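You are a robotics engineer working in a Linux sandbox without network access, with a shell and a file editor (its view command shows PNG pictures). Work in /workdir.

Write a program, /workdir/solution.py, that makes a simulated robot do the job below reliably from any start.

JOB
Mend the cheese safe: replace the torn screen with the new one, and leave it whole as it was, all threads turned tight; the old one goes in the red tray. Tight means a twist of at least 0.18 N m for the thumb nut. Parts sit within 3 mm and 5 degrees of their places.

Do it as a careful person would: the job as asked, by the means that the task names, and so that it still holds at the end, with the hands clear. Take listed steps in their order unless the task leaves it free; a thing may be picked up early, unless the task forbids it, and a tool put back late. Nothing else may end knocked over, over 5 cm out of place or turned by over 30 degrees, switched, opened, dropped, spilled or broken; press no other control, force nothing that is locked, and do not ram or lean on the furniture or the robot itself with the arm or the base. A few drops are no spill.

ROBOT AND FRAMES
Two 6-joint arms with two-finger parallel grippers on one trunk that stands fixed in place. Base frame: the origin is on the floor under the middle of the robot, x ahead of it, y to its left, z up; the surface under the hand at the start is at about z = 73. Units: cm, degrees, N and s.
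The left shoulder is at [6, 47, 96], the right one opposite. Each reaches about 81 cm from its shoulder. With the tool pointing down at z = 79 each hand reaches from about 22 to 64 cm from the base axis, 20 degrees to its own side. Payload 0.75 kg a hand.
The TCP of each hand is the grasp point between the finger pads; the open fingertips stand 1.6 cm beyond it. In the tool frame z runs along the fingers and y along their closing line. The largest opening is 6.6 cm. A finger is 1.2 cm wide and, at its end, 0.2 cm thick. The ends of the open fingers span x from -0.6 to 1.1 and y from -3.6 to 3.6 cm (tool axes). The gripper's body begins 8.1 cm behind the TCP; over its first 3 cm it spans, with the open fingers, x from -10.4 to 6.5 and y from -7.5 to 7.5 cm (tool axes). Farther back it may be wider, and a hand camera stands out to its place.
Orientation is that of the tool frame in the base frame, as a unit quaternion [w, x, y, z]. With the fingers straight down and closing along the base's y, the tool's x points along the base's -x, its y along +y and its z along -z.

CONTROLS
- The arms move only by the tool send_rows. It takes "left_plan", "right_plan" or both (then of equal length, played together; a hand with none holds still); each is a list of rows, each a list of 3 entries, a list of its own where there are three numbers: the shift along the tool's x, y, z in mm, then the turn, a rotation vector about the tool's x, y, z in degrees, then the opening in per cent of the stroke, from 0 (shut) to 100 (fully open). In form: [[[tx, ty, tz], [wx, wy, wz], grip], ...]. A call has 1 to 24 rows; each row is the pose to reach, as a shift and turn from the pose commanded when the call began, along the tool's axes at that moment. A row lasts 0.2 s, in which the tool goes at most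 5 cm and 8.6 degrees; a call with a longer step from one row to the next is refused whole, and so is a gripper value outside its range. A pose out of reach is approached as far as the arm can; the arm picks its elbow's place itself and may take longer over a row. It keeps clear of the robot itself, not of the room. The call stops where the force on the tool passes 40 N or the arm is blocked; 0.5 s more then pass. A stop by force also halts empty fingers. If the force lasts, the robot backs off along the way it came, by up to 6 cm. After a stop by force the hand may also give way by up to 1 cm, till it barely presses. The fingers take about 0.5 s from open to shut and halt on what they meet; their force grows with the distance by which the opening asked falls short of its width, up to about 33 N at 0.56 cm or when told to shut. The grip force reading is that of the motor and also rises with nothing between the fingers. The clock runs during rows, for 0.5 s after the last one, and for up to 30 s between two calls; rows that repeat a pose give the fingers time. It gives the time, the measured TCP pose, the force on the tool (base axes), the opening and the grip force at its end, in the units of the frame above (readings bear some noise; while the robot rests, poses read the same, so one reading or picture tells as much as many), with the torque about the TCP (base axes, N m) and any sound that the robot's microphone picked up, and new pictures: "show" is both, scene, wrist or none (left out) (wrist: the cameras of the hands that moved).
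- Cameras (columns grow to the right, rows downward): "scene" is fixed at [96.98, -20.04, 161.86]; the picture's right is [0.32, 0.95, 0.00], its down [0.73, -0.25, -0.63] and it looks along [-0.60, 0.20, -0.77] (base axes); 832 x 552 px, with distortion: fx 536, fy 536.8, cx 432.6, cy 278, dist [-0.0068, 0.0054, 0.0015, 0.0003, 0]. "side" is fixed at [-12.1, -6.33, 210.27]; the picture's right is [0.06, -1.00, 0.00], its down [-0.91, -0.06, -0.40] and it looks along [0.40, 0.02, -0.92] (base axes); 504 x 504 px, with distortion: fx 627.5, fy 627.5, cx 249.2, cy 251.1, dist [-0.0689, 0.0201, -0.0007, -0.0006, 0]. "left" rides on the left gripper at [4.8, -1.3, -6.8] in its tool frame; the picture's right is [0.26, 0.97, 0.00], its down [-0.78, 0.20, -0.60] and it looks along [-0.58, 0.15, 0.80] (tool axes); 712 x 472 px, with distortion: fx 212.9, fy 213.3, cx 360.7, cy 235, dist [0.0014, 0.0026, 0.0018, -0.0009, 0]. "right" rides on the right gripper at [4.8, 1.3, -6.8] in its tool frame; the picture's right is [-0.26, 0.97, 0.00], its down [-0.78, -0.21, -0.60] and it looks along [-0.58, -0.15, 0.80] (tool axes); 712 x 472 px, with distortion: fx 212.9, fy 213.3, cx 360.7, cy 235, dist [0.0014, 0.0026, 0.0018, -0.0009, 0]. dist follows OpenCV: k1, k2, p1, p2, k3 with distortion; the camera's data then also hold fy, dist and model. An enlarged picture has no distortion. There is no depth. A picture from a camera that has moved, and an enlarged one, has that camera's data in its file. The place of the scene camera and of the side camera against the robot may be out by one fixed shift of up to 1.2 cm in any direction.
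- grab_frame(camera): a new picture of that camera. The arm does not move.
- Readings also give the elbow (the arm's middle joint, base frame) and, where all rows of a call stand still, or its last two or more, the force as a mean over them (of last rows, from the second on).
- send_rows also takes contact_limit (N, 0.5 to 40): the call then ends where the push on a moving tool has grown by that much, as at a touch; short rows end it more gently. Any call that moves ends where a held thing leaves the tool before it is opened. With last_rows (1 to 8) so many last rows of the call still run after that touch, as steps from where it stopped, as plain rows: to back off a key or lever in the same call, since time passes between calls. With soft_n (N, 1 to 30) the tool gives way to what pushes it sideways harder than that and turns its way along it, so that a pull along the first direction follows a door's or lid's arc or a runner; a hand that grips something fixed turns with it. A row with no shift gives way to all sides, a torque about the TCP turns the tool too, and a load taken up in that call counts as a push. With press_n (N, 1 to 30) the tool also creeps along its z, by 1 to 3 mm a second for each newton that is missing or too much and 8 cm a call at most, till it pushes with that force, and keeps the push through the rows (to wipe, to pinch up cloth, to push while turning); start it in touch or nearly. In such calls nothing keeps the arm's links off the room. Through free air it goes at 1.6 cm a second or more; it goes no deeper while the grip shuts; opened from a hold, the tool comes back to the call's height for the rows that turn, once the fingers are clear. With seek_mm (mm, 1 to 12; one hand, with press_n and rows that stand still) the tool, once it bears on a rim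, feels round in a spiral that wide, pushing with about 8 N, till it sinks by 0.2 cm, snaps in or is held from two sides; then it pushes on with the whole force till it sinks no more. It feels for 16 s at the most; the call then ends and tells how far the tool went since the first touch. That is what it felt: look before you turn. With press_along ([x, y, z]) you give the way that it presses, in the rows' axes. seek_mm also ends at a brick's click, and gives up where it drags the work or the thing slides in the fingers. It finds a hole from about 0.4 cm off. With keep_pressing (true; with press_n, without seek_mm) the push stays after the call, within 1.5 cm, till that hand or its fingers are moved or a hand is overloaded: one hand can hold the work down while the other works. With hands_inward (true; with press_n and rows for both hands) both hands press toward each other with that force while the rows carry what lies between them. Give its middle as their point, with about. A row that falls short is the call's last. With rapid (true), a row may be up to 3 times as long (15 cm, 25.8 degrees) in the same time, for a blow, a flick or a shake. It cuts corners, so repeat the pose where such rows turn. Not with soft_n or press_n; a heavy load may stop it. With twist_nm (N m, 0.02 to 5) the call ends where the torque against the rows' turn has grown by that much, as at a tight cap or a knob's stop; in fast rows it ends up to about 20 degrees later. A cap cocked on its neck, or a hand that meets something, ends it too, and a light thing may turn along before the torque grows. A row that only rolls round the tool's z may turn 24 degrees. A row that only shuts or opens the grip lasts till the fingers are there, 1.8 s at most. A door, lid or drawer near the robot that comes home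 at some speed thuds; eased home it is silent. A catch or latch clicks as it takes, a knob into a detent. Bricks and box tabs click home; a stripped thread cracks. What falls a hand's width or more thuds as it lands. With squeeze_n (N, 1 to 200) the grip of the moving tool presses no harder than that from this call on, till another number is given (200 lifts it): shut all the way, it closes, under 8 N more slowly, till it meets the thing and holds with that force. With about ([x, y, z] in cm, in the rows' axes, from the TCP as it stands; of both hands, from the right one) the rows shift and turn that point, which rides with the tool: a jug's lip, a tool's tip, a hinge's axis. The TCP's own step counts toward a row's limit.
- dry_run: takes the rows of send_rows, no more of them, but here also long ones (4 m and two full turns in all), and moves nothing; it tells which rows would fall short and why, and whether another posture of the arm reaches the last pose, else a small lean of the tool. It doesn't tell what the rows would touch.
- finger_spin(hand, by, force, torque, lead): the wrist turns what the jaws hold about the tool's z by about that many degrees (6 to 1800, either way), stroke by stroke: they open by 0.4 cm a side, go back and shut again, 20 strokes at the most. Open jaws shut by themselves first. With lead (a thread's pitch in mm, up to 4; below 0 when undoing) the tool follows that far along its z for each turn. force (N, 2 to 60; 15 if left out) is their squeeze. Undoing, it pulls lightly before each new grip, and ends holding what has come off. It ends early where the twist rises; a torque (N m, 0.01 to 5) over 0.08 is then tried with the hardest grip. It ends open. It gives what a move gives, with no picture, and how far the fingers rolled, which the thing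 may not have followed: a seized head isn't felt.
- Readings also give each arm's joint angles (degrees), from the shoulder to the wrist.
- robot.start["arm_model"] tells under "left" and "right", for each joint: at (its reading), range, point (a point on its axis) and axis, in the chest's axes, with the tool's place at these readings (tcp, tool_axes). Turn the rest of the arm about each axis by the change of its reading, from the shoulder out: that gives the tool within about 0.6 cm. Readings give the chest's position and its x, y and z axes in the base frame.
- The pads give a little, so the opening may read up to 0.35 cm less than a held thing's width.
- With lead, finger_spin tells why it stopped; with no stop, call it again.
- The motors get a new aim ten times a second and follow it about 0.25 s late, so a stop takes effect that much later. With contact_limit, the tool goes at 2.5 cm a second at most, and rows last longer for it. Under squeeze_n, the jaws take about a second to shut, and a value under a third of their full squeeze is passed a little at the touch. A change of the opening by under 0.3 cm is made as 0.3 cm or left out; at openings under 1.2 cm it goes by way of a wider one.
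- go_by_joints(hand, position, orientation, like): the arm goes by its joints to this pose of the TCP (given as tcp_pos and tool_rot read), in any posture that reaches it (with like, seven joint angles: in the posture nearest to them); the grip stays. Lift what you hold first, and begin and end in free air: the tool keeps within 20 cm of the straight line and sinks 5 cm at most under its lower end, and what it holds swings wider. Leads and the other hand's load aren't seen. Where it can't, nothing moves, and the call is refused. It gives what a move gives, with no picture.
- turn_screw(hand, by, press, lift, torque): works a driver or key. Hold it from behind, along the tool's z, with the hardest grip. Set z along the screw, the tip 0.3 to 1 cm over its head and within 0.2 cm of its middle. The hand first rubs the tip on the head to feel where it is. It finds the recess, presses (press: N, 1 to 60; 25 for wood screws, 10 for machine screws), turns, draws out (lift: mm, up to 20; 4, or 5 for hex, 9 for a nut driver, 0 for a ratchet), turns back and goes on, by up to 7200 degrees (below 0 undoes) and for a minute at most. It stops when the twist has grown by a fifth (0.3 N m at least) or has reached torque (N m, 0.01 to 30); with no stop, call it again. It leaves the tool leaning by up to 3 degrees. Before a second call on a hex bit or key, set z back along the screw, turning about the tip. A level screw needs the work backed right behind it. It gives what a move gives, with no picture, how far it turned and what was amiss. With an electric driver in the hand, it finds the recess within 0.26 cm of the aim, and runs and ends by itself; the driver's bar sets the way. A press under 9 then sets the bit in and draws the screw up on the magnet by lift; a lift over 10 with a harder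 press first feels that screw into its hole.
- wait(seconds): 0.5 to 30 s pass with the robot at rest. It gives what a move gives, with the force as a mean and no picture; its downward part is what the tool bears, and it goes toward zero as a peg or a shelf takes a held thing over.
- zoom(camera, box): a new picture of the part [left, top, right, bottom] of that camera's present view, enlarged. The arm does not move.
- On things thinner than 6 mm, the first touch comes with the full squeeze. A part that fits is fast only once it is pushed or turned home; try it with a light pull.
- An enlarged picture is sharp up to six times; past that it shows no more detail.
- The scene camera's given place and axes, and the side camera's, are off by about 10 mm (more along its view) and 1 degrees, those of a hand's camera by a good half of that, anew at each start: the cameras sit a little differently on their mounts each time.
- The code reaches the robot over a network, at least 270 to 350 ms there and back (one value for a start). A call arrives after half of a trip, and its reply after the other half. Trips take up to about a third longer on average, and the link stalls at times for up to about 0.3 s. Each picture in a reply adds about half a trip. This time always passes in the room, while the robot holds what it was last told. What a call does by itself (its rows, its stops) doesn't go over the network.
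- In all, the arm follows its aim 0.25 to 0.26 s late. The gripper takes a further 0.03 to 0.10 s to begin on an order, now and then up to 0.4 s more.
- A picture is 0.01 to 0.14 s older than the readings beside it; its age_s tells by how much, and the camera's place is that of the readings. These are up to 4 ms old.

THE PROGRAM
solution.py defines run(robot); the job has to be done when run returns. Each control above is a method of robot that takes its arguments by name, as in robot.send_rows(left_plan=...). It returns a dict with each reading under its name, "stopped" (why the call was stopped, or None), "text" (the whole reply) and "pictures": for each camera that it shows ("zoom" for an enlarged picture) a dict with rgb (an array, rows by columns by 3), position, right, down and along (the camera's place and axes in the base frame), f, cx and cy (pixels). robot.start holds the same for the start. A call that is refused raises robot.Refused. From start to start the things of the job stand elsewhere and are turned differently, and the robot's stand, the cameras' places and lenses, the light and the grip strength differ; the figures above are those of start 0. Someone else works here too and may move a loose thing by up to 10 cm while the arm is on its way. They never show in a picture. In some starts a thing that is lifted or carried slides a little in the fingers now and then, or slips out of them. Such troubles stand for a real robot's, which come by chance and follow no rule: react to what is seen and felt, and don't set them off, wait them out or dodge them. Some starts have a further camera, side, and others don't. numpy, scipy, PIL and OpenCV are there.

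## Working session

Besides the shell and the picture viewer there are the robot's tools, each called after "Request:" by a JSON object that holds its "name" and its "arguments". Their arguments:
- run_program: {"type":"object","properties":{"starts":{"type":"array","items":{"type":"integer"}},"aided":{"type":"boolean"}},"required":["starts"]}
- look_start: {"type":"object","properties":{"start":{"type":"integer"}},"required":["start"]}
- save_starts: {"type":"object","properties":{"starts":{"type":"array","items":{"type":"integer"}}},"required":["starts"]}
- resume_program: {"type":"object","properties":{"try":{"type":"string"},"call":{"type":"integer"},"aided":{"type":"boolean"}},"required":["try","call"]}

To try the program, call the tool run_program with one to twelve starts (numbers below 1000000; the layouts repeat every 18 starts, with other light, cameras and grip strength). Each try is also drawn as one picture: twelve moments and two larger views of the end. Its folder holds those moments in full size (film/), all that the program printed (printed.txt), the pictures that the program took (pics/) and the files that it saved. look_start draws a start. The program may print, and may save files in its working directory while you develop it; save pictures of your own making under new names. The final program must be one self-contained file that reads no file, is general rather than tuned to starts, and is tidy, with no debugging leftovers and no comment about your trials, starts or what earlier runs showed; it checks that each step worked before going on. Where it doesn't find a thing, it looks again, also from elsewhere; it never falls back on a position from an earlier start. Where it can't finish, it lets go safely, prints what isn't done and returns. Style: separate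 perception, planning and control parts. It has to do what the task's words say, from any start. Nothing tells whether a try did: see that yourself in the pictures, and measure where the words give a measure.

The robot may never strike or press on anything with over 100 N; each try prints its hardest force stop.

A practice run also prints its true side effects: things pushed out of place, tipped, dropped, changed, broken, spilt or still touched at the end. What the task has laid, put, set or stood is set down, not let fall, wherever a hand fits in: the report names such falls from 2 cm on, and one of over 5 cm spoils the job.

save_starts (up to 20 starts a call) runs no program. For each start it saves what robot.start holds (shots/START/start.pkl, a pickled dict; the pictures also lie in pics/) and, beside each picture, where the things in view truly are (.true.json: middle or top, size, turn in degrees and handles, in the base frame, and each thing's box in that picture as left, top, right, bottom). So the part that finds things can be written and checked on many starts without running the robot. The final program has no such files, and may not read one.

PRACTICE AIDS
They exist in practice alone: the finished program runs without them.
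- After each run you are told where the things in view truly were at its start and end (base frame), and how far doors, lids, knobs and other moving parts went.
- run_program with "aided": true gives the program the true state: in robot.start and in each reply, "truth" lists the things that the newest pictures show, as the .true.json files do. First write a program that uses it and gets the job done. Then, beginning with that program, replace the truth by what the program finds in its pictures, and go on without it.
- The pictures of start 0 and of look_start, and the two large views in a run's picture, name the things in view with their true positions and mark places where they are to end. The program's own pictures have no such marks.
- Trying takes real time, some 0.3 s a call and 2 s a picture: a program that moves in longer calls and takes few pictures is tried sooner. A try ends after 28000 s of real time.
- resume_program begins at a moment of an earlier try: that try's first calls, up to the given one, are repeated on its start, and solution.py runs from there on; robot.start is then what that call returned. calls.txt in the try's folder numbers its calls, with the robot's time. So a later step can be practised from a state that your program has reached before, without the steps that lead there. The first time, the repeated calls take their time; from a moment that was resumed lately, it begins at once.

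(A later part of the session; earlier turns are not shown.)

```bash
cd /workdir; ls -la . src dev runs; wc -l src/* dev/*.py; cat src/a_geometry.py
```

```text
.:
total 44
drwxr-xr-x  8 agent agent 4096 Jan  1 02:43 .
drwxr-xr-x 22 root  root  4096 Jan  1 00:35 ..
drwxr-xr-x  3 agent agent 4096 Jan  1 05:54 dev
-rw-r--r--  1 agent agent  580 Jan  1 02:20 mont.py
drwxr-xr-x  2 agent agent 4096 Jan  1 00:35 pics
drwxr-xr-x 17 agent agent 4096 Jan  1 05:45 runs
drwxr-xr-x 20 agent agent 4096 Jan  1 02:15 shots
-rw-r--r--  1 agent agent  908 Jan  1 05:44 solution.py
drwxr-xr-x  2 agent agent 4096 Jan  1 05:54 src
drwxr-xr-x  3 agent agent 4096 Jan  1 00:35 start0
-rw-r--r--  1 agent agent  729 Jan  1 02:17 tab.py

dev:
total 12664
drwxr-xr-x 3 agent agent     4096 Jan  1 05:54 .
drwxr-xr-x 8 agent agent     4096 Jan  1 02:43 ..
drwxr-xr-x 2 agent agent     4096 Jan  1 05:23 __pycache__
-rw-r--r-- 1 agent agent     1582 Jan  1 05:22 core.py
-rw-r--r-- 1 agent agent     2777 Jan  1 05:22 ex.py
-rw-r--r-- 1 agent agent     3810 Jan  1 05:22 harness.py
-rw-r--r-- 1 agent agent     3577 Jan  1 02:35 lib0.py
-rw-r--r-- 1 agent agent     5044 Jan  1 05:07 old_control.py
-rw-r--r-- 1 agent agent 12659678 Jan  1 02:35 res1.pkl
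-rw-r--r-- 1 agent agent   188027 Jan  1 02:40 res2.pkl
-rw-r--r-- 1 agent agent      257 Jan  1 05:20 short.py
-rw-r--r-- 1 agent agent      870 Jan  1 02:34 t1.py
-rw-r--r-- 1 agent agent      611 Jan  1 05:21 t10.py
-rw-r--r-- 1 agent agent     1599 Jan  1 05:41 t11.py
-rw-r--r-- 1 agent agent      715 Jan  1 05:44 t12.py
-rw-r--r-- 1 agent agent     1846 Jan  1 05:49 t13.py
-rw-r--r-- 1 agent agent     1058 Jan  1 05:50 t14.py
-rw-r--r-- 1 agent agent     1204 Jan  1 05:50 t15.py
-rw-r--r-- 1 agent agent     1026 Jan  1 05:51 t16.py
-rw-r--r-- 1 agent agent     1454 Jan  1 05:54 t17.py
-rw-r--r-- 1 agent agent     1041 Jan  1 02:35 t2.py
-rw-r--r-- 1 agent agent     1449 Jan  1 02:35 t3.py
-rw-r--r-- 1 agent agent      729 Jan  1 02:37 t4.py
-rw-r--r-- 1 agent agent     1754 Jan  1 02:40 t5.py
-rw-r--r-- 1 agent agent      565 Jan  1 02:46 t6.py
-rw-r--r-- 1 agent agent     2222 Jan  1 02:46 t7.py
-rw-r--r-- 1 agent agent      977 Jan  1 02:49 t8.py
-rw-r--r-- 1 agent agent      709 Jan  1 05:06 t9.py
-rw-r--r-- 1 agent agent     5323 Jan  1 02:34 vis0.py

runs:
total 68
drwxr-xr-x 17 agent agent 4096 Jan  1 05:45 .
drwxr-xr-x  8 agent agent 4096 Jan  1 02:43 ..
drwxr-xr-x  4 agent agent 4096 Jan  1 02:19 002_start0
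drwxr-xr-x  4 agent agent 4096 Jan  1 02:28 003_start0
drwxr-xr-x  4 agent agent 4096 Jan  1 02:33 004_start0
drwxr-xr-x  4 agent agent 4096 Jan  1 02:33 004_start3
drwxr-xr-x  4 agent agent 4096 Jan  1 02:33 004_start7
drwxr-xr-x  4 agent agent 4096 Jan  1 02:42 005_start0
drwxr-xr-x  4 agent agent 4096 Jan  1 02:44 006_start0
drwxr-xr-x  4 agent agent 4096 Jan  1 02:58 007_start0
drwxr-xr-x  4 agent agent 4096 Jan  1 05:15 008_start0
drwxr-xr-x  4 agent agent 4096 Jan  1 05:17 008_start1
drwxr-xr-x  4 agent agent 4096 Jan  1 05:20 008_start4
drwxr-xr-x  4 agent agent 4096 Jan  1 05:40 009_start0
drwxr-xr-x  4 agent agent 4096 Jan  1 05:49 010_start0
drwxr-xr-x  4 agent agent 4096 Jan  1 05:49 010_start1
drwxr-xr-x  4 agent agent 4096 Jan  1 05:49 010_start2

src:
total 52
drwxr-xr-x 2 agent agent  4096 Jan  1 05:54 .
drwxr-xr-x 8 agent agent  4096 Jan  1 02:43 ..
-rw-r--r-- 1 agent agent  6066 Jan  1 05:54 a_geometry.py
-rw-r--r-- 1 agent agent  8998 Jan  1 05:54 b_shapes.py
-rw-r--r-- 1 agent agent 10469 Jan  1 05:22 c_picture.py
-rw-r--r-- 1 agent agent  7710 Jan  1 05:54 d_world.py
-rw-r--r-- 1 agent agent  3423 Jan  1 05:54 e_search.py
  166 src/a_geometry.py
  167 src/b_shapes.py
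  220 src/c_picture.py
  158 src/d_world.py
   69 src/e_search.py
   27 dev/core.py
   39 dev/ex.py
   73 dev/harness.py
   73 dev/lib0.py
  110 dev/old_control.py
    5 dev/short.py
   17 dev/t1.py
   12 dev/t10.py
   20 dev/t11.py
   14 dev/t12.py
   32 dev/t13.py
   21 dev/t14.py
   19 dev/t15.py
   15 dev/t16.py
   22 dev/t17.py
   22 dev/t2.py
   27 dev/t3.py
   15 dev/t4.py
   37 dev/t5.py
   12 dev/t6.py
   40 dev/t7.py
   18 dev/t8.py
    8 dev/t9.py
   92 dev/vis0.py
 1550 total
"""Mend the cheese safe: swap its torn screen for the new one and close it up again.

Lengths are in cm, angles in degrees, and a pose is a 4 x 4 matrix. The parts of this file:
geometry, shapes, perception, planning, control, and the job itself.
"""
from collections import namedtuple
from functools import lru_cache

import cv2
import numpy as np
from numpy.linalg import inv, norm
from scipy.spatial import ConvexHull
from scipy.spatial.transform import Rotation


class Trouble(Exception):
    """A step could not be done."""


# ======================================================================== geometry

def rot(vector):
    return cv2.Rodrigues(np.radians(np.asarray(vector, float)))[0]


def rot_z(angle):
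    return rot([0, 0, angle])


def turn_of(pose):
    """The rotation vector of a pose or a rotation matrix."""
    return np.degrees(Rotation.from_matrix(pose[:3, :3]).as_rotvec())


def frame(rotation=None, origin=(0, 0, 0)):
    pose = np.eye(4)
    if rotation is not None:
        pose[:3, :3] = rotation
    pose[:3, 3] = origin
    return pose


def shift(x=0.0, y=0.0, z=0.0):
    return frame(None, (x, y, z))


def nudge(step):
    """The pose of a shift and a rotation vector."""
    return frame(rot(step[3:]), step[:3])


def step_of(pose):
    return np.r_[pose[:3, 3], turn_of(pose)]


def apply(pose, points):
    return np.asarray(points, float) @ pose[:3, :3].T + pose[:3, 3]


def blend(a, b, share):
    turn = turn_of(b[:3, :3] @ a[:3, :3].T)
    return frame(rot(turn * share) @ a[:3, :3], a[:3, 3] + share * (b[:3, 3] - a[:3, 3]))


def squared_up(axes):
    u, _, v = np.linalg.svd(np.array(axes, float).T)
    return u @ v


def heading(vector):
    return float(np.degrees(np.arctan2(vector[1], vector[0])))


def wrap(angle, period=360.0):
    return (angle + period / 2) % period - period / 2


def angle_about(axis, a, b):
    """The turn about an axis that takes one vector towards another."""
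    return np.degrees(np.arctan2(axis @ np.cross(a, b), a @ b - (a @ axis) * (b @ axis)))


def levelled(pose):
    """The upright pose with the same place and heading."""
    return frame(rot_z(heading(pose[:3, 0])), pose[:3, 3])


def pointing(yaw, lean=0.0):
    """Fingers down, closing across the heading `yaw`, their tips leaning towards that heading."""
    return rot_z(yaw) @ rot([0, 180 - lean, 0])


class Kinematics:
    """One arm's six joints, from the robot's own description."""
    JOINTS = [0, 1, 3, 4, 5, 6]
    GIVE = np.array([0, 0.023, 0.019, 0.05, 0.04, 0.5])

    def __init__(self, start, side):
        model = start["arm_model"][side]
        chest = frame(squared_up(start["chest axes"]), start["chest position"])
        self.home = np.array(model["at"])[self.JOINTS]
        self.limits = np.array(model["range"])[self.JOINTS]
        self.points = apply(chest, np.array(model["point"])[self.JOINTS])
        axes = np.array(model["axis"])[self.JOINTS] @ chest[:3, :3].T
        self.axes = axes / norm(axes, axis=1)[:, None]
        self.tool = chest @ frame(squared_up(model["tool_axes"]), model["tcp"])
        self.shoulder = self.points[1]
        self.wrist = apply(inv(self.tool), self.points[4])

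    def chain(self, joints):
        links = [np.eye(4)]
        for axis, point, angle in zip(self.axes, self.points, joints - self.home):
            turn = rot(axis * angle)
            links.append(links[-1] @ frame(turn, point - turn @ point))
        return links

    def forward(self, joints):
        return self.chain(joints)[-1] @ self.tool

    def jacobian(self, joints):
        links = self.chain(joints)
        tool = links[-1] @ self.tool
        axes = np.array([link[:3, :3] @ axis for link, axis in zip(links, self.axes)])
        points = np.array([apply(link, point) for link, point in zip(links, self.points)])
        return tool, np.vstack([np.radians(np.cross(axes, tool[:3, 3] - points)).T, axes.T])

    def posture(self, pose):
        """The joint angles for a pose, with the elbow up and the wrist bent down."""
        axes, wrist = self.axes, apply(pose, self.wrist) - self.shoulder
        upper, lower = self.points[2] - self.shoulder, self.points[4] - self.points[2]
        bend = (wrist @ wrist - upper @ upper - lower @ lower) / (2 * norm(upper) * norm(lower))
        turns = np.zeros(6)
        turns[0] = angle_about(axes[0], upper + lower, wrist)
        turns[2] = np.degrees(np.arccos(np.clip(bend, -1, 0.998))) - angle_about(axes[2], upper, lower)
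        turns[1] = angle_about(axes[1], upper + rot(axes[2] * turns[2]) @ lower, rot(-axes[0] * turns[0]) @ wrist)
        rest = (inv(self.chain(self.home + turns)[-1]) @ pose @ inv(self.tool))[:3, :3]
        along = rest @ axes[5]
        turns[4] = np.degrees(np.arccos(np.clip(axes[3] @ along, -1, 1))) - angle_about(axes[4], axes[3], axes[5])
        turns[3] = angle_about(axes[3], rot(axes[4] * turns[4]) @ axes[5], along)
        turns[5] = turn_of(rot(-axes[4] * turns[4]) @ rot(-axes[3] * turns[3]) @ rest) @ axes[5]
        return wrap(self.home + turns)

    def inverse(self, pose):
        """The posture, made exact."""
        joints = self.posture(pose)
        tool, jacobian = self.jacobian(joints)
        error = np.r_[pose[:3, 3] - tool[:3, 3], turn_of(pose @ inv(tool))]
        return joints + np.clip(np.linalg.solve(jacobian, error), -0.5, 0.5)

    def refined(self, joints, position):
        """Coarse joint readings, corrected by the finer reading of the tool's position."""
        tool, jacobian = self.jacobian(joints)
        return joints + np.linalg.pinv(jacobian[:3]) @ (position - tool[:3, 3])

    def stretch(self, pose):
        """How far the wrist is from the shoulder."""
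        return norm(apply(pose, self.wrist) - self.shoulder)

    def sag(self, joints):
        """How far the soft joints give under the arm's own weight."""
        tool, jacobian = self.jacobian(joints)
        weight = tool[:3, :3] @ [-1.5, 0, -12]
        levers = -np.degrees(jacobian[2]) - np.cross(jacobian[3:].T, weight)[:, 2]
        return self.GIVE * levers
```

```bash
cd /workdir; cat src/b_shapes.py src/c_picture.py
```

```text
# ======================================================================== shapes

class Solid:
    """A convex body. One without a colour is never looked for: it only hides what is behind it."""

    def __init__(self, corners, colour=None):
        self.corners, self.colour = np.array(corners, float), colour
        self.middle = self.corners.mean(0)
        hull = ConvexHull(self.corners)
        self.planes = np.unique(hull.equations.round(6), axis=0)
        pairs = [(i, j) for i, around in enumerate(hull.neighbors) for j in around
                 if j > i and norm(hull.equations[i] - hull.equations[j]) > 1e-5]
        self.ends = np.array([self.corners[np.intersect1d(hull.simplices[i], hull.simplices[j])]
                              for i, j in pairs])
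        self.sides = hull.equations[np.array(pairs)]
        self.wire = np.vstack([np.linspace(a, b, min(int(norm(b - a) / 1.2) + 2, 16)) for a, b in self.ends])

    def moved(self, pose):
        return Solid(apply(pose, self.corners), self.colour)

    def outline(self, eye, spacing):
        """Points along the silhouette as seen from `eye`: the columns of an Outline."""
        facing = self.sides @ np.r_[eye, 1] > 0
        rim = facing[:, 0] != facing[:, 1]
        starts, spans = self.ends[rim, 0], self.ends[rim, 1] - self.ends[rim, 0]
        lengths = norm(spans, axis=1)
        counts = np.round(lengths / spacing + 0.2).astype(int)
        which = np.repeat(np.arange(len(counts)), counts)
        shares = (np.arange(len(which)) - (np.cumsum(counts) - counts)[which] + 0.5) / counts[which]
        return (starts[which] + spans[which] * shares[:, None], (spans / lengths[:, None])[which],
                -self.sides[rim, :, :3].sum(1)[which], lengths[which] / counts[which],
                np.full(len(which), self.colour))

    def hides(self, eye, points):
        height = self.planes @ np.r_[eye, 1] + 0.02
        rate = (points - eye) @ self.planes[:, :3].T
        crossing = -height / np.where(abs(rate) < 1e-9, 1e-9, rate)
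        enter = np.where(rate < 0, crossing, -np.inf).max(1)
        leave = np.where(rate >= 0, crossing, np.inf).min(1)
        return (enter < leave) & (enter < 1) & (leave > 0)


def box(x, y, z, colour=None, bevel=0.0):
    """A box between the given bounds, with its edges cut back by `bevel`."""
    corners = np.array([[a, b, c] for a in x for b in y for c in z], float)
    if bevel:
        inward = bevel * np.sign(corners.mean(0) - corners)
        corners = np.vstack([corners + inward * (1 - axis) for axis in np.eye(3)])
    return Solid(corners, colour)


def turned(profile, colour=None, half=0.0):
    """An upright round body from its (radius, height) profile; with `half`, a square one with round corners."""
    angles = np.radians(np.arange(7.5, 360, 15))
    around = np.c_[np.cos(angles), np.sin(angles)]
    return Solid([[*(radius * way + half * np.sign(way)), height] for radius, height in profile for way in around],
                 colour)


def moved(solids, pose):
    return [solid.moved(pose) for solid in solids]


def span(half):
    return -half, half


def marks(colour, weight, points):
    """Places where a thing shows a colour or, with a negative weight, does not."""
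    return [(*point, colour, weight / len(points)) for point in points]


def ring(half, height, count=4):
    return [apply(frame(rot_z(turn)), (half, along, height)) for turn in (0, 90, 180, 270)
            for along in np.linspace(-half, half, count, endpoint=False)]


def finger_section(side, opening, back, swell=0.0):
    return [[x, side * (opening / 2 + y), FINGER_END - back]
            for x in (-0.23 - 0.324 * back - swell, 0.78 + 0.205 * back + swell)
            for y in (0.01 + 0.085 * back - swell, 0.17 + 0.433 * back + swell)]


@lru_cache(maxsize=None)
def hand(opening):
    """A hand in its tool frame."""
    def finger(side, tip, root, swell=0.0, colour=None):
        return Solid(finger_section(side, opening, tip, swell) + finger_section(side, opening, root, swell), colour)

    seen = [part for side in (-1, 1) for part in (finger(side, 0, 2.6, colour="black"), finger(side, 2.2, 7, 0.1))]
    bulk = [part for side in (-1, 1) for part in (finger(side, 0, 4), finger(side, 4, 9.7, 0.4))]
    return Shape(seen, bulk + HAND_BODY, [])


# What a thing looks like, what must not be hit, and the colours by which it is found.
Shape = namedtuple("Shape", "solids bulk marks")
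NOTHING = Shape([], [], [])

TABLE_HEIGHT = 73.0
ROBOT_BEAM = box((-15, 17), span(60), (60, 90))
FINGER_END, WIDEST = 1.62, 6.6
HAND_BODY = [Solid([[x, y, z] for x, z in ((3, -9), (3, -7.4), (5.6, -6.1), (6.6, -7.6), (6.2, -9))
                    for y in span(2.6)]),
             box((-4, 3.5), span(7.5), (-15, -8.1)), box((-11.8, -4), span(2.8), (-15, -8.1)),
             box(span(3.5), span(3.5), (-24, -15))]

# A nut's, the roof's and a screen's frames have their origin in the middle of the underside.
NUT_WIDTH, NUT_MIDDLE, PITCH, THREAD = 2.6, 1.1, 0.1, 0.6
NUT = Shape([turned([(1.2, 0.55), (1.27, 0.62), (1.27, 1.53), (1.2, 1.6)], "brass"),
             turned([(0.68, 0), (0.68, 0.6)], "brass")],
            [box(span(1.2), span(1.2), (0, 1.6))],
            marks("brass", 1, [(0, 0, 1.2), *ring(0.5, 1.2, 1)]) + marks("brass", -1, ring(2.8, 1.2, 2)))

KNOB_WIDTH, KNOB_GRIP = 2.7, 3.4
ROOF = Shape([box(span(9.6), span(9.6), (0, 1), "white"),
              turned([(1.1, 2.2), (1.35, 2.45), (1.35, 3.7), (1.1, 4.0)], "blue"), turned([(1.1, 1), (0.9, 2.3)])],
             [box(span(9.6), span(9.6), (0, 1)), box(span(1.25), span(1.25), (1, 4))],
             marks("blue", 0.5, [(0, 0, 3)]) + marks("pale", 0.5, ring(5, 1) + ring(8.4, 1))
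             + marks("pale", -0.3, ring(11, 1)) + marks("blue", -0.6, ring(5, 1)))

SCREEN_THICK, SCREEN_HALF, SCREEN_TALL = 0.68, 6.84, 12.9
SCREEN = Shape([*(box(span(0.34), span(SCREEN_HALF), z, "blue", 0.08) for z in ((0, 1.5), (11.4, 12.9))),
                *(box(span(0.34), y, (0, 12.9), "blue", 0.08) for y in ((-6.84, -5.34), (5.34, 6.84))),
                box(span(0.02), span(5.4), (1.4, 11.5))],
               [box(span(0.34), span(SCREEN_HALF), (0, SCREEN_TALL))], [])

# The other frames have their origin on the table, under the thing's middle.
HOLDER_SLOT = shift(z=1.0)
HOLDER = Shape([box(span(4), span(8.5), (0, 3), "wood", 0.1)], [box(span(4), span(8.5), (0, 3))], [])
FULL_HOLDER = Shape(HOLDER.solids + moved(SCREEN.solids, HOLDER_SLOT), HOLDER.bulk + moved(SCREEN.bulk, HOLDER_SLOT),
                    marks("blue", 0.35, [(0, y, 13.2) for y in range(-6, 7, 2)])
                    + marks("blue", 0.35, [(0, y, z) for y in span(6.1) for z in (5, 8, 11)])
                    + marks("blue", -0.4, [(0, y, z) for y in (-9, 0, 9) for z in (8, 16)])
                    + marks("wood", 0.3, [(x, y, 3) for x in span(2.5) for y in (-7.5, -3, 3, 7.5)]))

TRAY_FLOOR, TRAY_INSIDE = 0.4, 8.7
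TRAY = Shape([turned([(1.3, 0), (1.7, 2.5)], "red", 7.3)], [box(span(9), span(9), (0, 2.5))],
             marks("red", 1, ring(3, 1) + ring(7.6, 1)) + marks("red", -1, ring(10.8, 1)))

POST_TOP, ROOF_TOP, STUD_TOP = 15.2, 16.2, 17.6
ROOF_SEAT = shift(z=POST_TOP)
STUDS = [shift(-7.75, 7.75, ROOF_TOP), shift(7.75, -7.75, ROOF_TOP)]
SLOTS = [frame(rot_z(turn)) @ shift(-7.4, 0, 2.2) for turn in (0, 90, 180, 270)]
STUD = Shape([turned([(0.25, 0), (0.25, STUD_TOP - ROOF_TOP)], "brass")], [], [])
POST = [box((6.9, 8.5), (6.9, 8.5), (2.2, POST_TOP), "white"), box((6.35, 7), (6.35, 7), (2.2, POST_TOP)),
        box((7.8, 8.5), (6.35, 8.5), (2.2, POST_TOP), "white"), box((6.35, 8.5), (7.8, 8.5), (2.2, POST_TOP), "white")]
BARE_STUD = turned([(0.25, -1), (0.25, STUD_TOP - ROOF_TOP)], "brass")
SAFE_BULK = [box(span(8.8), span(8.8), (0, POST_TOP)),
             *(box(span(0.3), span(0.3), (-1, 1.4)).moved(stud) for stud in STUDS)]
ROOF_MARKS = [(x, y, z + POST_TOP, *rest) for x, y, z, *rest in ROOF.marks]
ROOFED_SAFE = Shape(moved(ROOF.solids, ROOF_SEAT) + SAFE_BULK[:1], moved(ROOF.bulk, ROOF_SEAT) + SAFE_BULK, ROOF_MARKS)
SHUT_SAFE = Shape(ROOFED_SAFE.solids + [part.moved(stud) for stud in STUDS for part in NUT.solids],
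                  ROOFED_SAFE.bulk + [part.moved(stud) for stud in STUDS for part in NUT.bulk],
                  ROOF_MARKS + marks("brass", 0.6, [apply(stud, (0, 0, 1.2)) for stud in STUDS]))


@lru_cache(maxsize=None)
def open_safe(empty=None):
    """The safe without its roof, and without the screen of one slot."""
    slots = [slot for index, slot in enumerate(SLOTS) if index != empty]
    solids = [part.moved(slot) for slot in slots for part in SCREEN.solids]
    solids += [part.moved(frame(rot_z(turn))) for turn in (0, 90, 180, 270) for part in POST]
    solids += [BARE_STUD.moved(stud) for stud in STUDS] + [box(span(8.8), span(8.8), (0, 2.2))]
    bars = [apply(slot, (0, y, 12.2)) for slot in slots for y in (-5, -2, 2, 5)]
    return Shape(solids, SAFE_BULK, marks("blue", 1, bars) + marks("blue", -0.5, ring(11, 14.4) + ring(4, 14.4)))


# ======================================================================== perception: pictures

def is_blue(rgb):
    r, g, b = np.moveaxis(rgb, -1, 0)
    return (b > 1.35 * r + 8) & (b > 1.08 * g) & (b > 40)


def is_brass(rgb):
    r, g, b = np.moveaxis(rgb, -1, 0)
    return (r > 1.2 * b + 10) & (g > 1.1 * b + 6) & (g > 0.5 * r) & (g < 1.08 * r) & (r > 25)


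def is_red(rgb):
    r, g, b = np.moveaxis(rgb, -1, 0)
    return (r > 1.3 * g + 10) & (r > 1.25 * b + 10) & (g < 1.3 * b + 8) & (r > 55)


def is_wood(rgb):
    r, g, b = np.moveaxis(rgb, -1, 0)
    return (r > 1.08 * g) & (r > 1.25 * b) & (g > b) & (r > 45)


def is_white(rgb):
    top, low = rgb.max(-1), rgb.min(-1)
    return (top > 70) & (top - low < 0.27 * top)


def is_black(rgb):
    top, low = rgb.max(-1), rgb.min(-1)
    return (top < 75) & (top - low < 0.3 * top + 6)


COLOURS = {"blue": is_blue, "brass": is_brass, "red": is_red, "wood": is_wood, "white": is_white,
           "black": is_black}


class Picture:
    """A camera's picture with its lens and the pose that the robot gives for it."""

    def __init__(self, camera, data, gain=1.0):
        self.camera = camera
        self.rgb = np.asarray(data["rgb"])
        self.smooth = cv2.GaussianBlur(self.rgb.astype(np.float32), (0, 0), 0.7) * np.float32(gain)
        self.size = np.array(self.rgb.shape[1::-1])
        self.focus = np.array([data["f"], data.get("fy", data["f"])], float)
        self.centre = np.array([data["cx"], data["cy"]], float)
        self.distortion = np.array(data.get("dist", np.zeros(5)), float)
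        self.pose = frame(squared_up([data["right"], data["down"], data["along"]]), data["position"])

    def project(self, points):
        """Pixels of points given in the camera's frame."""
        depth = np.maximum(points[..., 2], 1e-3)
        x, y = points[..., 0] / depth, points[..., 1] / depth
        k1, k2, p1, p2 = self.distortion[:4]
        rr = np.minimum(x * x + y * y, 8.0)
        gain = 1 + rr * (k1 + rr * k2)
        flat = np.stack([x * gain + 2 * p1 * x * y + p2 * (rr + 2 * x * x),
                         y * gain + p1 * (rr + 2 * y * y) + 2 * p2 * x * y], -1)
        return flat * self.focus + self.centre

    def rays(self, pixels):
        lens = np.array([[self.focus[0], 0, self.centre[0]], [0, self.focus[1], self.centre[1]], [0, 0, 1]])
        flat = cv2.undistortPoints(np.array(pixels, float).reshape(-1, 1, 2), lens, self.distortion)
        return np.c_[flat.reshape(-1, 2), np.ones(len(flat))]

    def inside(self, pixels, margin=4):
        return ((pixels > margin) & (pixels < self.size - 1 - margin)).all(-1)

    def colours(self, pixels):
        grid = np.clip(pixels, -1e4, 1e4).reshape(len(pixels), -1, 2).astype(np.float32)
        found = cv2.remap(self.smooth, grid[..., 0], grid[..., 1], cv2.INTER_LINEAR,
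                          borderMode=cv2.BORDER_REPLICATE)
        return found.reshape(*pixels.shape[:-1], 3)


# ======================================================================== perception: fitting outlines

Outline = namedtuple("Outline", "points along inward length colour")
Fit = namedtuple("Fit", "pose information share count")


def hidden(solids, eye, points):
    """Which of the points are behind one of the solids."""
    behind = np.zeros(len(points), bool)
    for solid in solids:
        behind |= solid.hides(eye, points)
    return behind


def visible_outline(picture, solids, pose, screens):
    """The sampled outline of a thing at `pose` in the camera's frame, as far as the picture can show it."""
    eye = inv(pose)[:3, 3]
    pieces = [solid.outline(eye, np.clip(4 * norm(solid.middle - eye) / picture.focus[0], 0.12, 0.5))
              for solid in solids if solid.colour]
    line = Outline(*(np.concatenate(column) for column in zip(*pieces)))
    points = apply(pose, line.points)
    keep = (points[:, 2] > 2) & picture.inside(picture.project(points)) & ~hidden(solids, eye, line.points)
    for other_pose, other_solids in screens:
        back = inv(other_pose)
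        keep[keep] = ~hidden(other_solids, back[:3, 3], apply(back, points[keep]))
    return Outline(*(column[keep] for column in line))


def outward_normals(picture, pose, line):
    pixels = picture.project(apply(pose, line.points))
    along = picture.project(apply(pose, line.points + 0.01 * line.along)) - pixels
    normals = np.c_[along[:, 1], -along[:, 0]] / np.maximum(norm(along, axis=1), 1e-9)[:, None]
    inward = picture.project(apply(pose, line.points + 0.01 * line.inward)) - pixels
    return pixels, normals * np.where((inward * normals).sum(1) > 0, -1, 1)[:, None]


def paleness(rgb):
    return (rgb.min(-1) + 10) / (rgb.max(-1) + 10)


def ends_patch(inner, outer, colours):
    """Whether a patch of the colour can end between each pair of inner and outer samples."""
    good = np.zeros(inner.shape[:-1], bool)
    for name in np.unique(colours):
        rows, test = colours == name, COLOURS[name]
        good[rows] = test(inner[rows])
        if name != "white":
            good[rows] &= ~test(outer[rows]) | (paleness(outer[rows]) > paleness(inner[rows]) + 0.15)
    return good


def find_edges(picture, pixels, normals, reach, colours):
    """Along each outward normal, the offsets of the strongest edges that end a patch of the colour."""
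    steps = np.arange(-np.ceil(reach.max()) - 3, np.ceil(reach.max()) + 3.5)
    lines = pixels[:, None] + steps[None, :, None] * normals[:, None]
    across = np.c_[-normals[:, 1], normals[:, 0]][:, None]
    profile = sum(picture.colours(lines + k * across) for k in (-1.2, 0, 1.2)) / 3
    slope = norm(profile[:, 2:] - profile[:, :-2], axis=2) / 2
    before, middle, after = slope[:, 1:-3], slope[:, 2:-2], slope[:, 3:-1]
    good = (middle >= before) & (middle > after) & (middle > 2.0) & (abs(steps[3:-3]) <= reach[:, None])
    good &= ends_patch(profile[:, 1:-5], profile[:, 6:], colours)
    bend = np.minimum(before - 2 * middle + after, -1e-6)
    offsets = steps[3:-3] + np.clip(0.5 * (before - after) / bend, -0.5, 0.5)
    strength = np.where(good, middle, 0)
    best = np.argsort(-strength, 1)[:, :3]
    strength = np.take_along_axis(strength, best, 1)
    return np.where(strength > 0.3 * strength[:, :1], np.take_along_axis(offsets, best, 1), 1e3)


def fit_outline(picture, solids, expected, doubt, screens=(), first=None):
    """Refine a thing's pose in the camera's frame by its outline.

    `doubt` is the covariance of `expected`; `screens` lists (pose, solids) of what may hide the thing;
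    `first` is a better guess to begin from.
    """
    pose, prior, fit = expected if first is None else first, inv(doubt + 1e-8 * np.eye(6)), None
    for widest in (25, 10, 4, 3) if first is None else (8, 5, 3):
        line = visible_outline(picture, solids, pose, screens)
        if len(line.points) >= 8:
            pixels = picture.project(apply(pose, line.points))
            clear = ~is_black(picture.colours(pixels[:, None])[:, 0]) | (line.colour == "black")
            line = Outline(*(column[clear] for column in line))
        if len(line.points) < 8:
            return None
        pixels, normals = outward_normals(picture, pose, line)

        def drift(trial):
            return ((picture.project(apply(trial, line.points)) - pixels) * normals).sum(1)

        slopes = np.stack([drift(pose @ nudge(step)) / 0.01 for step in 0.01 * np.eye(6)], 1)
        noise = np.hypot(0.3, 0.02 * picture.focus[0] / apply(pose, line.points)[:, 2])
        spread = np.sqrt(np.einsum("ij,jk,ik->i", slopes, doubt, slopes))
        reach = np.minimum(2.5 * spread + 3 * noise + 1.5, widest * np.maximum(1, noise / 0.6))
        edges = find_edges(picture, pixels, normals, reach, line.colour)
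        for scale in (0.7, 0.5, 0.35, 0.25, 0.18, 0.18):
            misses = edges - drift(pose)[:, None]
            miss = misses[np.arange(len(misses)), abs(misses).argmin(1)]
            width = np.maximum(scale * reach, 2 * noise)
            weight = line.length / 2.0 / noise ** 2 / (1 + (miss / width) ** 2) ** 2
            information = slopes.T @ (slopes * weight[:, None])
            pull = slopes.T @ (weight * miss) - prior @ step_of(inv(expected) @ pose)
            pose = pose @ nudge(np.linalg.solve(information + prior, pull))
        close = abs(miss) < 2.5 * noise
        fit = Fit(pose, information, close.mean(), int(close.sum()))
        TRACE(picture, pose, line, close)
    return fit


def rough_poses(picture, solids, expected, doubt, screens=(), count=5):
    """The likeliest few poses of a thing whose place is too uncertain for following its edges."""
    random = np.random.default_rng(0)
    values, vectors = np.linalg.eigh(doubt + 1e-8 * np.eye(6))
    root = vectors * np.sqrt(values)
    line = visible_outline(picture, solids, expected, screens)
    if len(line.points) < 8:
        return []
    share = np.zeros(len(line.points))
    for name in np.unique(line.colour):
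        share[line.colour == name] = 1 / np.sqrt((line.colour == name).sum())
    chosen = random.choice(len(share), min(90, len(share)), replace=False, p=share / share.sum())
    line = Outline(*(column[chosen] for column in line))
    normals = outward_normals(picture, expected, line)[1][:, None]

    def scores(draws, gap):
        steps = draws @ root.T
        turns = Rotation.from_rotvec(np.radians(steps[:, 3:])).as_matrix()
        points = np.einsum("nij,pj->pni", turns, line.points) + steps[:, :3]
        pixels = picture.project(apply(expected, points))
        inner, outer = picture.colours(pixels - gap * normals), picture.colours(pixels + gap * normals)
        tint = norm(inner / (inner.sum(-1, keepdims=True) + 30) - outer / (outer.sum(-1, keepdims=True) + 30),
                    axis=-1)
        good = ends_patch(inner, outer, line.colour) & picture.inside(pixels) & ~is_black(outer)
        return (good * np.minimum(tint / 0.03, 1)).mean(0) - 0.004 * (draws ** 2).sum(1)

    draws = 1.3 * random.standard_normal((5000, 6))
    for gap, scatter in ((5, 0.35), (4, 0.2), (3, 0.1)):
        best = draws[np.argsort(-scores(draws, gap))[:40]]
        draws = np.vstack([best, np.repeat(best, 30, 0) + scatter * random.standard_normal((1200, 6))])
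    found = []
    for draw in draws[np.argsort(-scores(draws, 2))[:300]]:
        if len(found) < count and all(norm(draw - other) > 1.0 for other in found):
            found.append(draw)
    return [expected @ nudge(root @ draw) for draw in found]
```

```bash
cd /workdir; cat src/d_world.py src/e_search.py
```

```text
# ======================================================================== perception: the world

class Belief:
    """A joint Gaussian over named groups of six numbers."""

    def __init__(self):
        self.mean, self.cov, self.slots = np.zeros(0), np.zeros((0, 0)), {}

    def reset(self, name, spread):
        if name not in self.slots:
            self.slots[name] = np.arange(6) + len(self.mean)
            self.mean, self.cov = np.pad(self.mean, (0, 6)), np.pad(self.cov, (0, 6))
        self.fade(name, np.zeros(6), spread)

    def fade(self, name, keep, spread):
        """Keep a share of what is known of a group and let the rest go back to `spread` about zero."""
        at = self.slots[name]
        self.mean[at] *= keep
        self.cov[at] *= keep[:, None]
        self.cov[:, at] *= keep
        self.loosen(name, np.sqrt(1 - keep ** 2) * spread)

    def loosen(self, name, spread):
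        at = self.slots[name]
        self.cov[at, at] += np.square(spread)

    def linearise(self, predict, names):
        """A predicted pose and how it is nudged by each number of the named groups."""
        pose = predict(self.mean)
        back, slopes = inv(pose), np.zeros((6, len(self.mean)))
        for index in np.concatenate([self.slots[name] for name in names]):
            if self.cov[index, index] > 0:
                trial = self.mean.copy()
                trial[index] += 0.01
                slopes[:, index] = step_of(back @ predict(trial)) / 0.01
        return pose, slopes

    def measure(self, slopes, miss, noise):
        """Take in a measurement that missed its prediction by `miss`."""
        doubt = slopes @ self.cov @ slopes.T
        self.learn(slopes, doubt @ np.linalg.solve(doubt + np.diag(noise ** 2), miss), np.diag(noise ** -2))

    def learn(self, slopes, step, information):
        """Take in a fit that moved the predicted pose by `step`."""
        cross = self.cov @ slopes.T
        doubt = slopes @ cross
        self.mean = self.mean + cross @ np.linalg.solve(doubt + 1e-8 * np.eye(6), step)
        self.cov = self.cov - cross @ information @ inv(np.eye(6) + doubt @ information) @ cross.T
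        self.cov = (self.cov + self.cov.T) / 2


Thing = namedtuple("Thing", "parent pose shape")


class World:
    """Where the hands, the cameras and the things truly are, as far as the pictures have shown.

    Each thing hangs from a parent at a nominal pose, with an unknown nudge. Each arm has unknown fixed
    offsets in its joints, and some play that changes as it moves.
    """
    JOINT_OFFSETS = (1.3, 0.7, 0.7, 3.0, 1.0, 1.8)
    JOINT_PLAY = np.array([0.08, 0.1, 0.12, 0.2, 0.2, 0.2])

    def __init__(self, start):
        self.belief, self.things, self.gains = Belief(), {}, {}
        self.arms = {side: Kinematics(start, side) for side in ("left", "right")}
        self.joints = {side: arm.home for side, arm in self.arms.items()}
        self.openings = {side: start[side + "_opening"] for side in self.arms}
        self.put("table", None, shift(z=TABLE_HEIGHT), (0, 0, 0.4, 0, 0, 0))
        for side in self.arms:
            self.belief.reset(side, self.JOINT_OFFSETS)
            self.belief.reset(side + " play", self.JOINT_PLAY)
        for camera, data in start["pictures"].items():
            pose = Picture(camera, data).pose
            if camera in self.arms:
                self.put(camera + " camera", camera, inv(self.arms[camera].tool) @ pose,
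                         (0.4, 0.4, 0.6, 0.3, 0.3, 0.3))
            else:
                self.put(camera + " camera", None, pose, (0.9, 0.9, 1.3, 0.8, 0.8, 0.8))

    def put(self, name, parent, pose, spread, shape=None):
        """Begin anew with a thing, at `pose` in its parent's frame."""
        self.things[name] = Thing(parent, pose, shape or (self.shape(name) if name in self.things else NOTHING))
        self.belief.reset(name, spread)

    def reshape(self, name, shape):
        self.things[name] = self.things[name]._replace(shape=shape)

    def moved_to(self, side, joints):
        keep = np.exp(-abs(joints - self.joints[side]).max() / 25 - abs(joints - self.joints[side]) / 4)
        self.belief.fade(side + " play", keep, self.JOINT_PLAY)
        self.joints[side] = joints

    def offsets(self, side, state=None):
        state = self.belief.mean if state is None else state
        return state[self.belief.slots[side]] + state[self.belief.slots[side + " play"]]

    def pose(self, name, state=None):
        if name is None:
            return np.eye(4)
        state = self.belief.mean if state is None else state
        if name in self.arms:
            return self.arms[name].forward(self.joints[name] + self.offsets(name, state))
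        thing = self.things[name]
        return self.pose(thing.parent, state) @ thing.pose @ nudge(state[self.belief.slots[name]])

    def within(self, outer, name, state=None):
        """The pose of one thing in another's frame."""
        return inv(self.pose(outer, state)) @ self.pose(name, state)

    def groups(self, name):
        if name is None:
            return set()
        return {name, name + " play"} if name in self.arms else {name} | self.groups(self.things[name].parent)

    def expect(self, outer, name):
        """The pose of one thing in another's frame, its slopes and its covariance."""
        pose, slopes = self.belief.linearise(lambda state: self.within(outer, name, state),
                                             self.groups(outer) ^ self.groups(name))
        return pose, slopes, slopes @ self.belief.cov @ slopes.T

    def shape(self, name):
        return hand(round(self.openings[name], 2)) if name in self.arms else self.things[name].shape

    def picture(self, camera, data):
        picture = Picture(camera, data, self.gains.get(camera, 1.0))
        if camera in self.arms:
            tool = picture.pose @ inv(self.things[camera + " camera"].pose)
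            self.moved_to(camera, self.arms[camera].inverse(tool))
        return picture

    def balance(self, picture, pixels):
        """Set a camera's white balance by pixels that mostly show the white roof."""
        samples = picture.rgb[tuple(pixels[picture.inside(pixels)].round().astype(int).T[::-1])]
        samples = samples[samples.min(1) > 0.6 * np.percentile(samples.min(1), 90)] if len(samples) else samples
        if len(samples) >= 10:
            gain = self.gains[picture.camera] = 200 / np.median(samples, 0)
            picture.smooth = cv2.GaussianBlur(picture.rgb.astype(np.float32), (0, 0), 0.7) * np.float32(gain)

    def observe(self, picture, name, least=0.55, search=False):
        """Look for a thing where it is expected and learn from it. Returns the fit, or None if not seen."""
        camera, solids = picture.camera + " camera", self.shape(name).solids
        expected, slopes, doubt = self.expect(camera, name)
        screens = [(self.within(camera, other), self.shape(other).solids) for other in [*self.things, *self.arms]
                   if other != name and self.shape(other).solids and not search]
        guesses = rough_poses(picture, solids, expected, doubt, screens) if search else [None]
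        fits = [fit_outline(picture, solids, expected, doubt, screens, guess) for guess in guesses]
        fit = max(filter(None, fits), key=lambda fit: fit.share * fit.count, default=None)
        if fit:
            step = step_of(inv(expected) @ fit.pose)
            surprise = step @ np.linalg.solve(doubt + 1e-8 * np.eye(6), step)
            SEEN(picture, name, fit, step, surprise)
            if fit.share >= least and surprise < 60:
                self.belief.learn(slopes, step, fit.information)
                return fit
        return None


# ======================================================================== perception: searching the table

GRID = np.stack(np.meshgrid(np.arange(0.0, 101), np.arange(-85.0, 86), indexing="ij"), -1)


def seen_from_above(picture, camera, height):
    """A picture's colours over the grid at some height; black where it shows nothing."""
    points = apply(inv(camera), np.dstack([GRID, np.full(GRID.shape[:2], height)]))
    pixels = picture.project(points)
    return picture.colours(pixels) * (picture.inside(pixels, 1) & (points[..., 2] > 2))[..., None]


def tint(rgb):
    return (rgb + 3) / (rgb.sum(-1, keepdims=True) + 9)


class Survey:
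    """A picture laid over the table, for finding things by their colours and for finding free room."""

    def __init__(self, world, picture):
        self.picture, self.camera = picture, world.pose(picture.camera + " camera")
        self.height = world.pose("table")[2, 3]
        middle = seen_from_above(picture, self.camera, self.height)[40:80, 45:125].reshape(-1, 3)
        middle = middle[~is_black(middle)]
        self.table = np.median(middle, 0) if len(middle) > 200 else np.zeros(3)

    def is_table(self, rgb):
        shade = rgb.sum(-1) / (self.table.sum() + 1)
        return (norm(tint(rgb) - tint(self.table), axis=-1) < 0.022) & (shade > 0.45) & (shade < 1.6)

    def mask(self, colour, height):
        rgb = seen_from_above(self.picture, self.camera, self.height + height)
        if colour == "pale":
            return np.float32(is_white(rgb) & ~self.is_table(rgb))
        return np.float32(self.is_table(rgb) if colour == "table" else COLOURS[colour](rgb))

    def best_place(self, shape, allowed):
        """The score and the pose on the table at which a thing's marks fit best."""
        masks = {key: self.mask(*key) for key in {(colour, z) for _, _, z, colour, _ in shape.marks}}
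        masks = {key: np.pad(cv2.GaussianBlur(mask, (0, 0), 0.6), 16) for key, mask in masks.items()}
        found = []
        for yaw in range(-90, 90, 5):
            score = np.zeros(GRID.shape[:2], np.float32)
            for x, y, z, colour, weight in shape.marks:
                row, column = np.round(rot_z(yaw)[:2, :2] @ (x, y) + 16).astype(int)
                score += weight * masks[colour, z][row:row + len(score), column:column + score.shape[1]]
            cell = np.unravel_index(np.argmax(score * allowed), score.shape)
            found.append((float(score[cell]), frame(rot_z(yaw), (*GRID[cell], 0))))
        return max(found, key=lambda place: place[0])


def likely_places(surveys, shape, allowed):
    """Where the pictures show a thing, the place with the most support first."""
    found = [survey.best_place(shape, allowed) for survey in surveys]
    found = [(score, pose) for score, pose in found if score > 0.4 * sum(max(mark[4], 0) for mark in shape.marks)]

    def support(place):
        return place[0] + sum(score for score, pose in found if norm(pose[:2, 3] - place[1][:2, 3]) < 5)

    return [pose for _, pose in sorted(found, key=support, reverse=True)]


def bare_table(surveys):
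    """For each cell of the grid, how far it is from the nearest one not seen to be bare table."""
    bare = np.uint8(np.max([survey.mask("table", 0) for survey in surveys], 0))
    bare = cv2.morphologyEx(bare, cv2.MORPH_CLOSE, np.ones((2, 2), np.uint8))
    return cv2.distanceTransform(np.pad(bare, 1), cv2.DIST_L2, 5)[1:-1, 1:-1]
```

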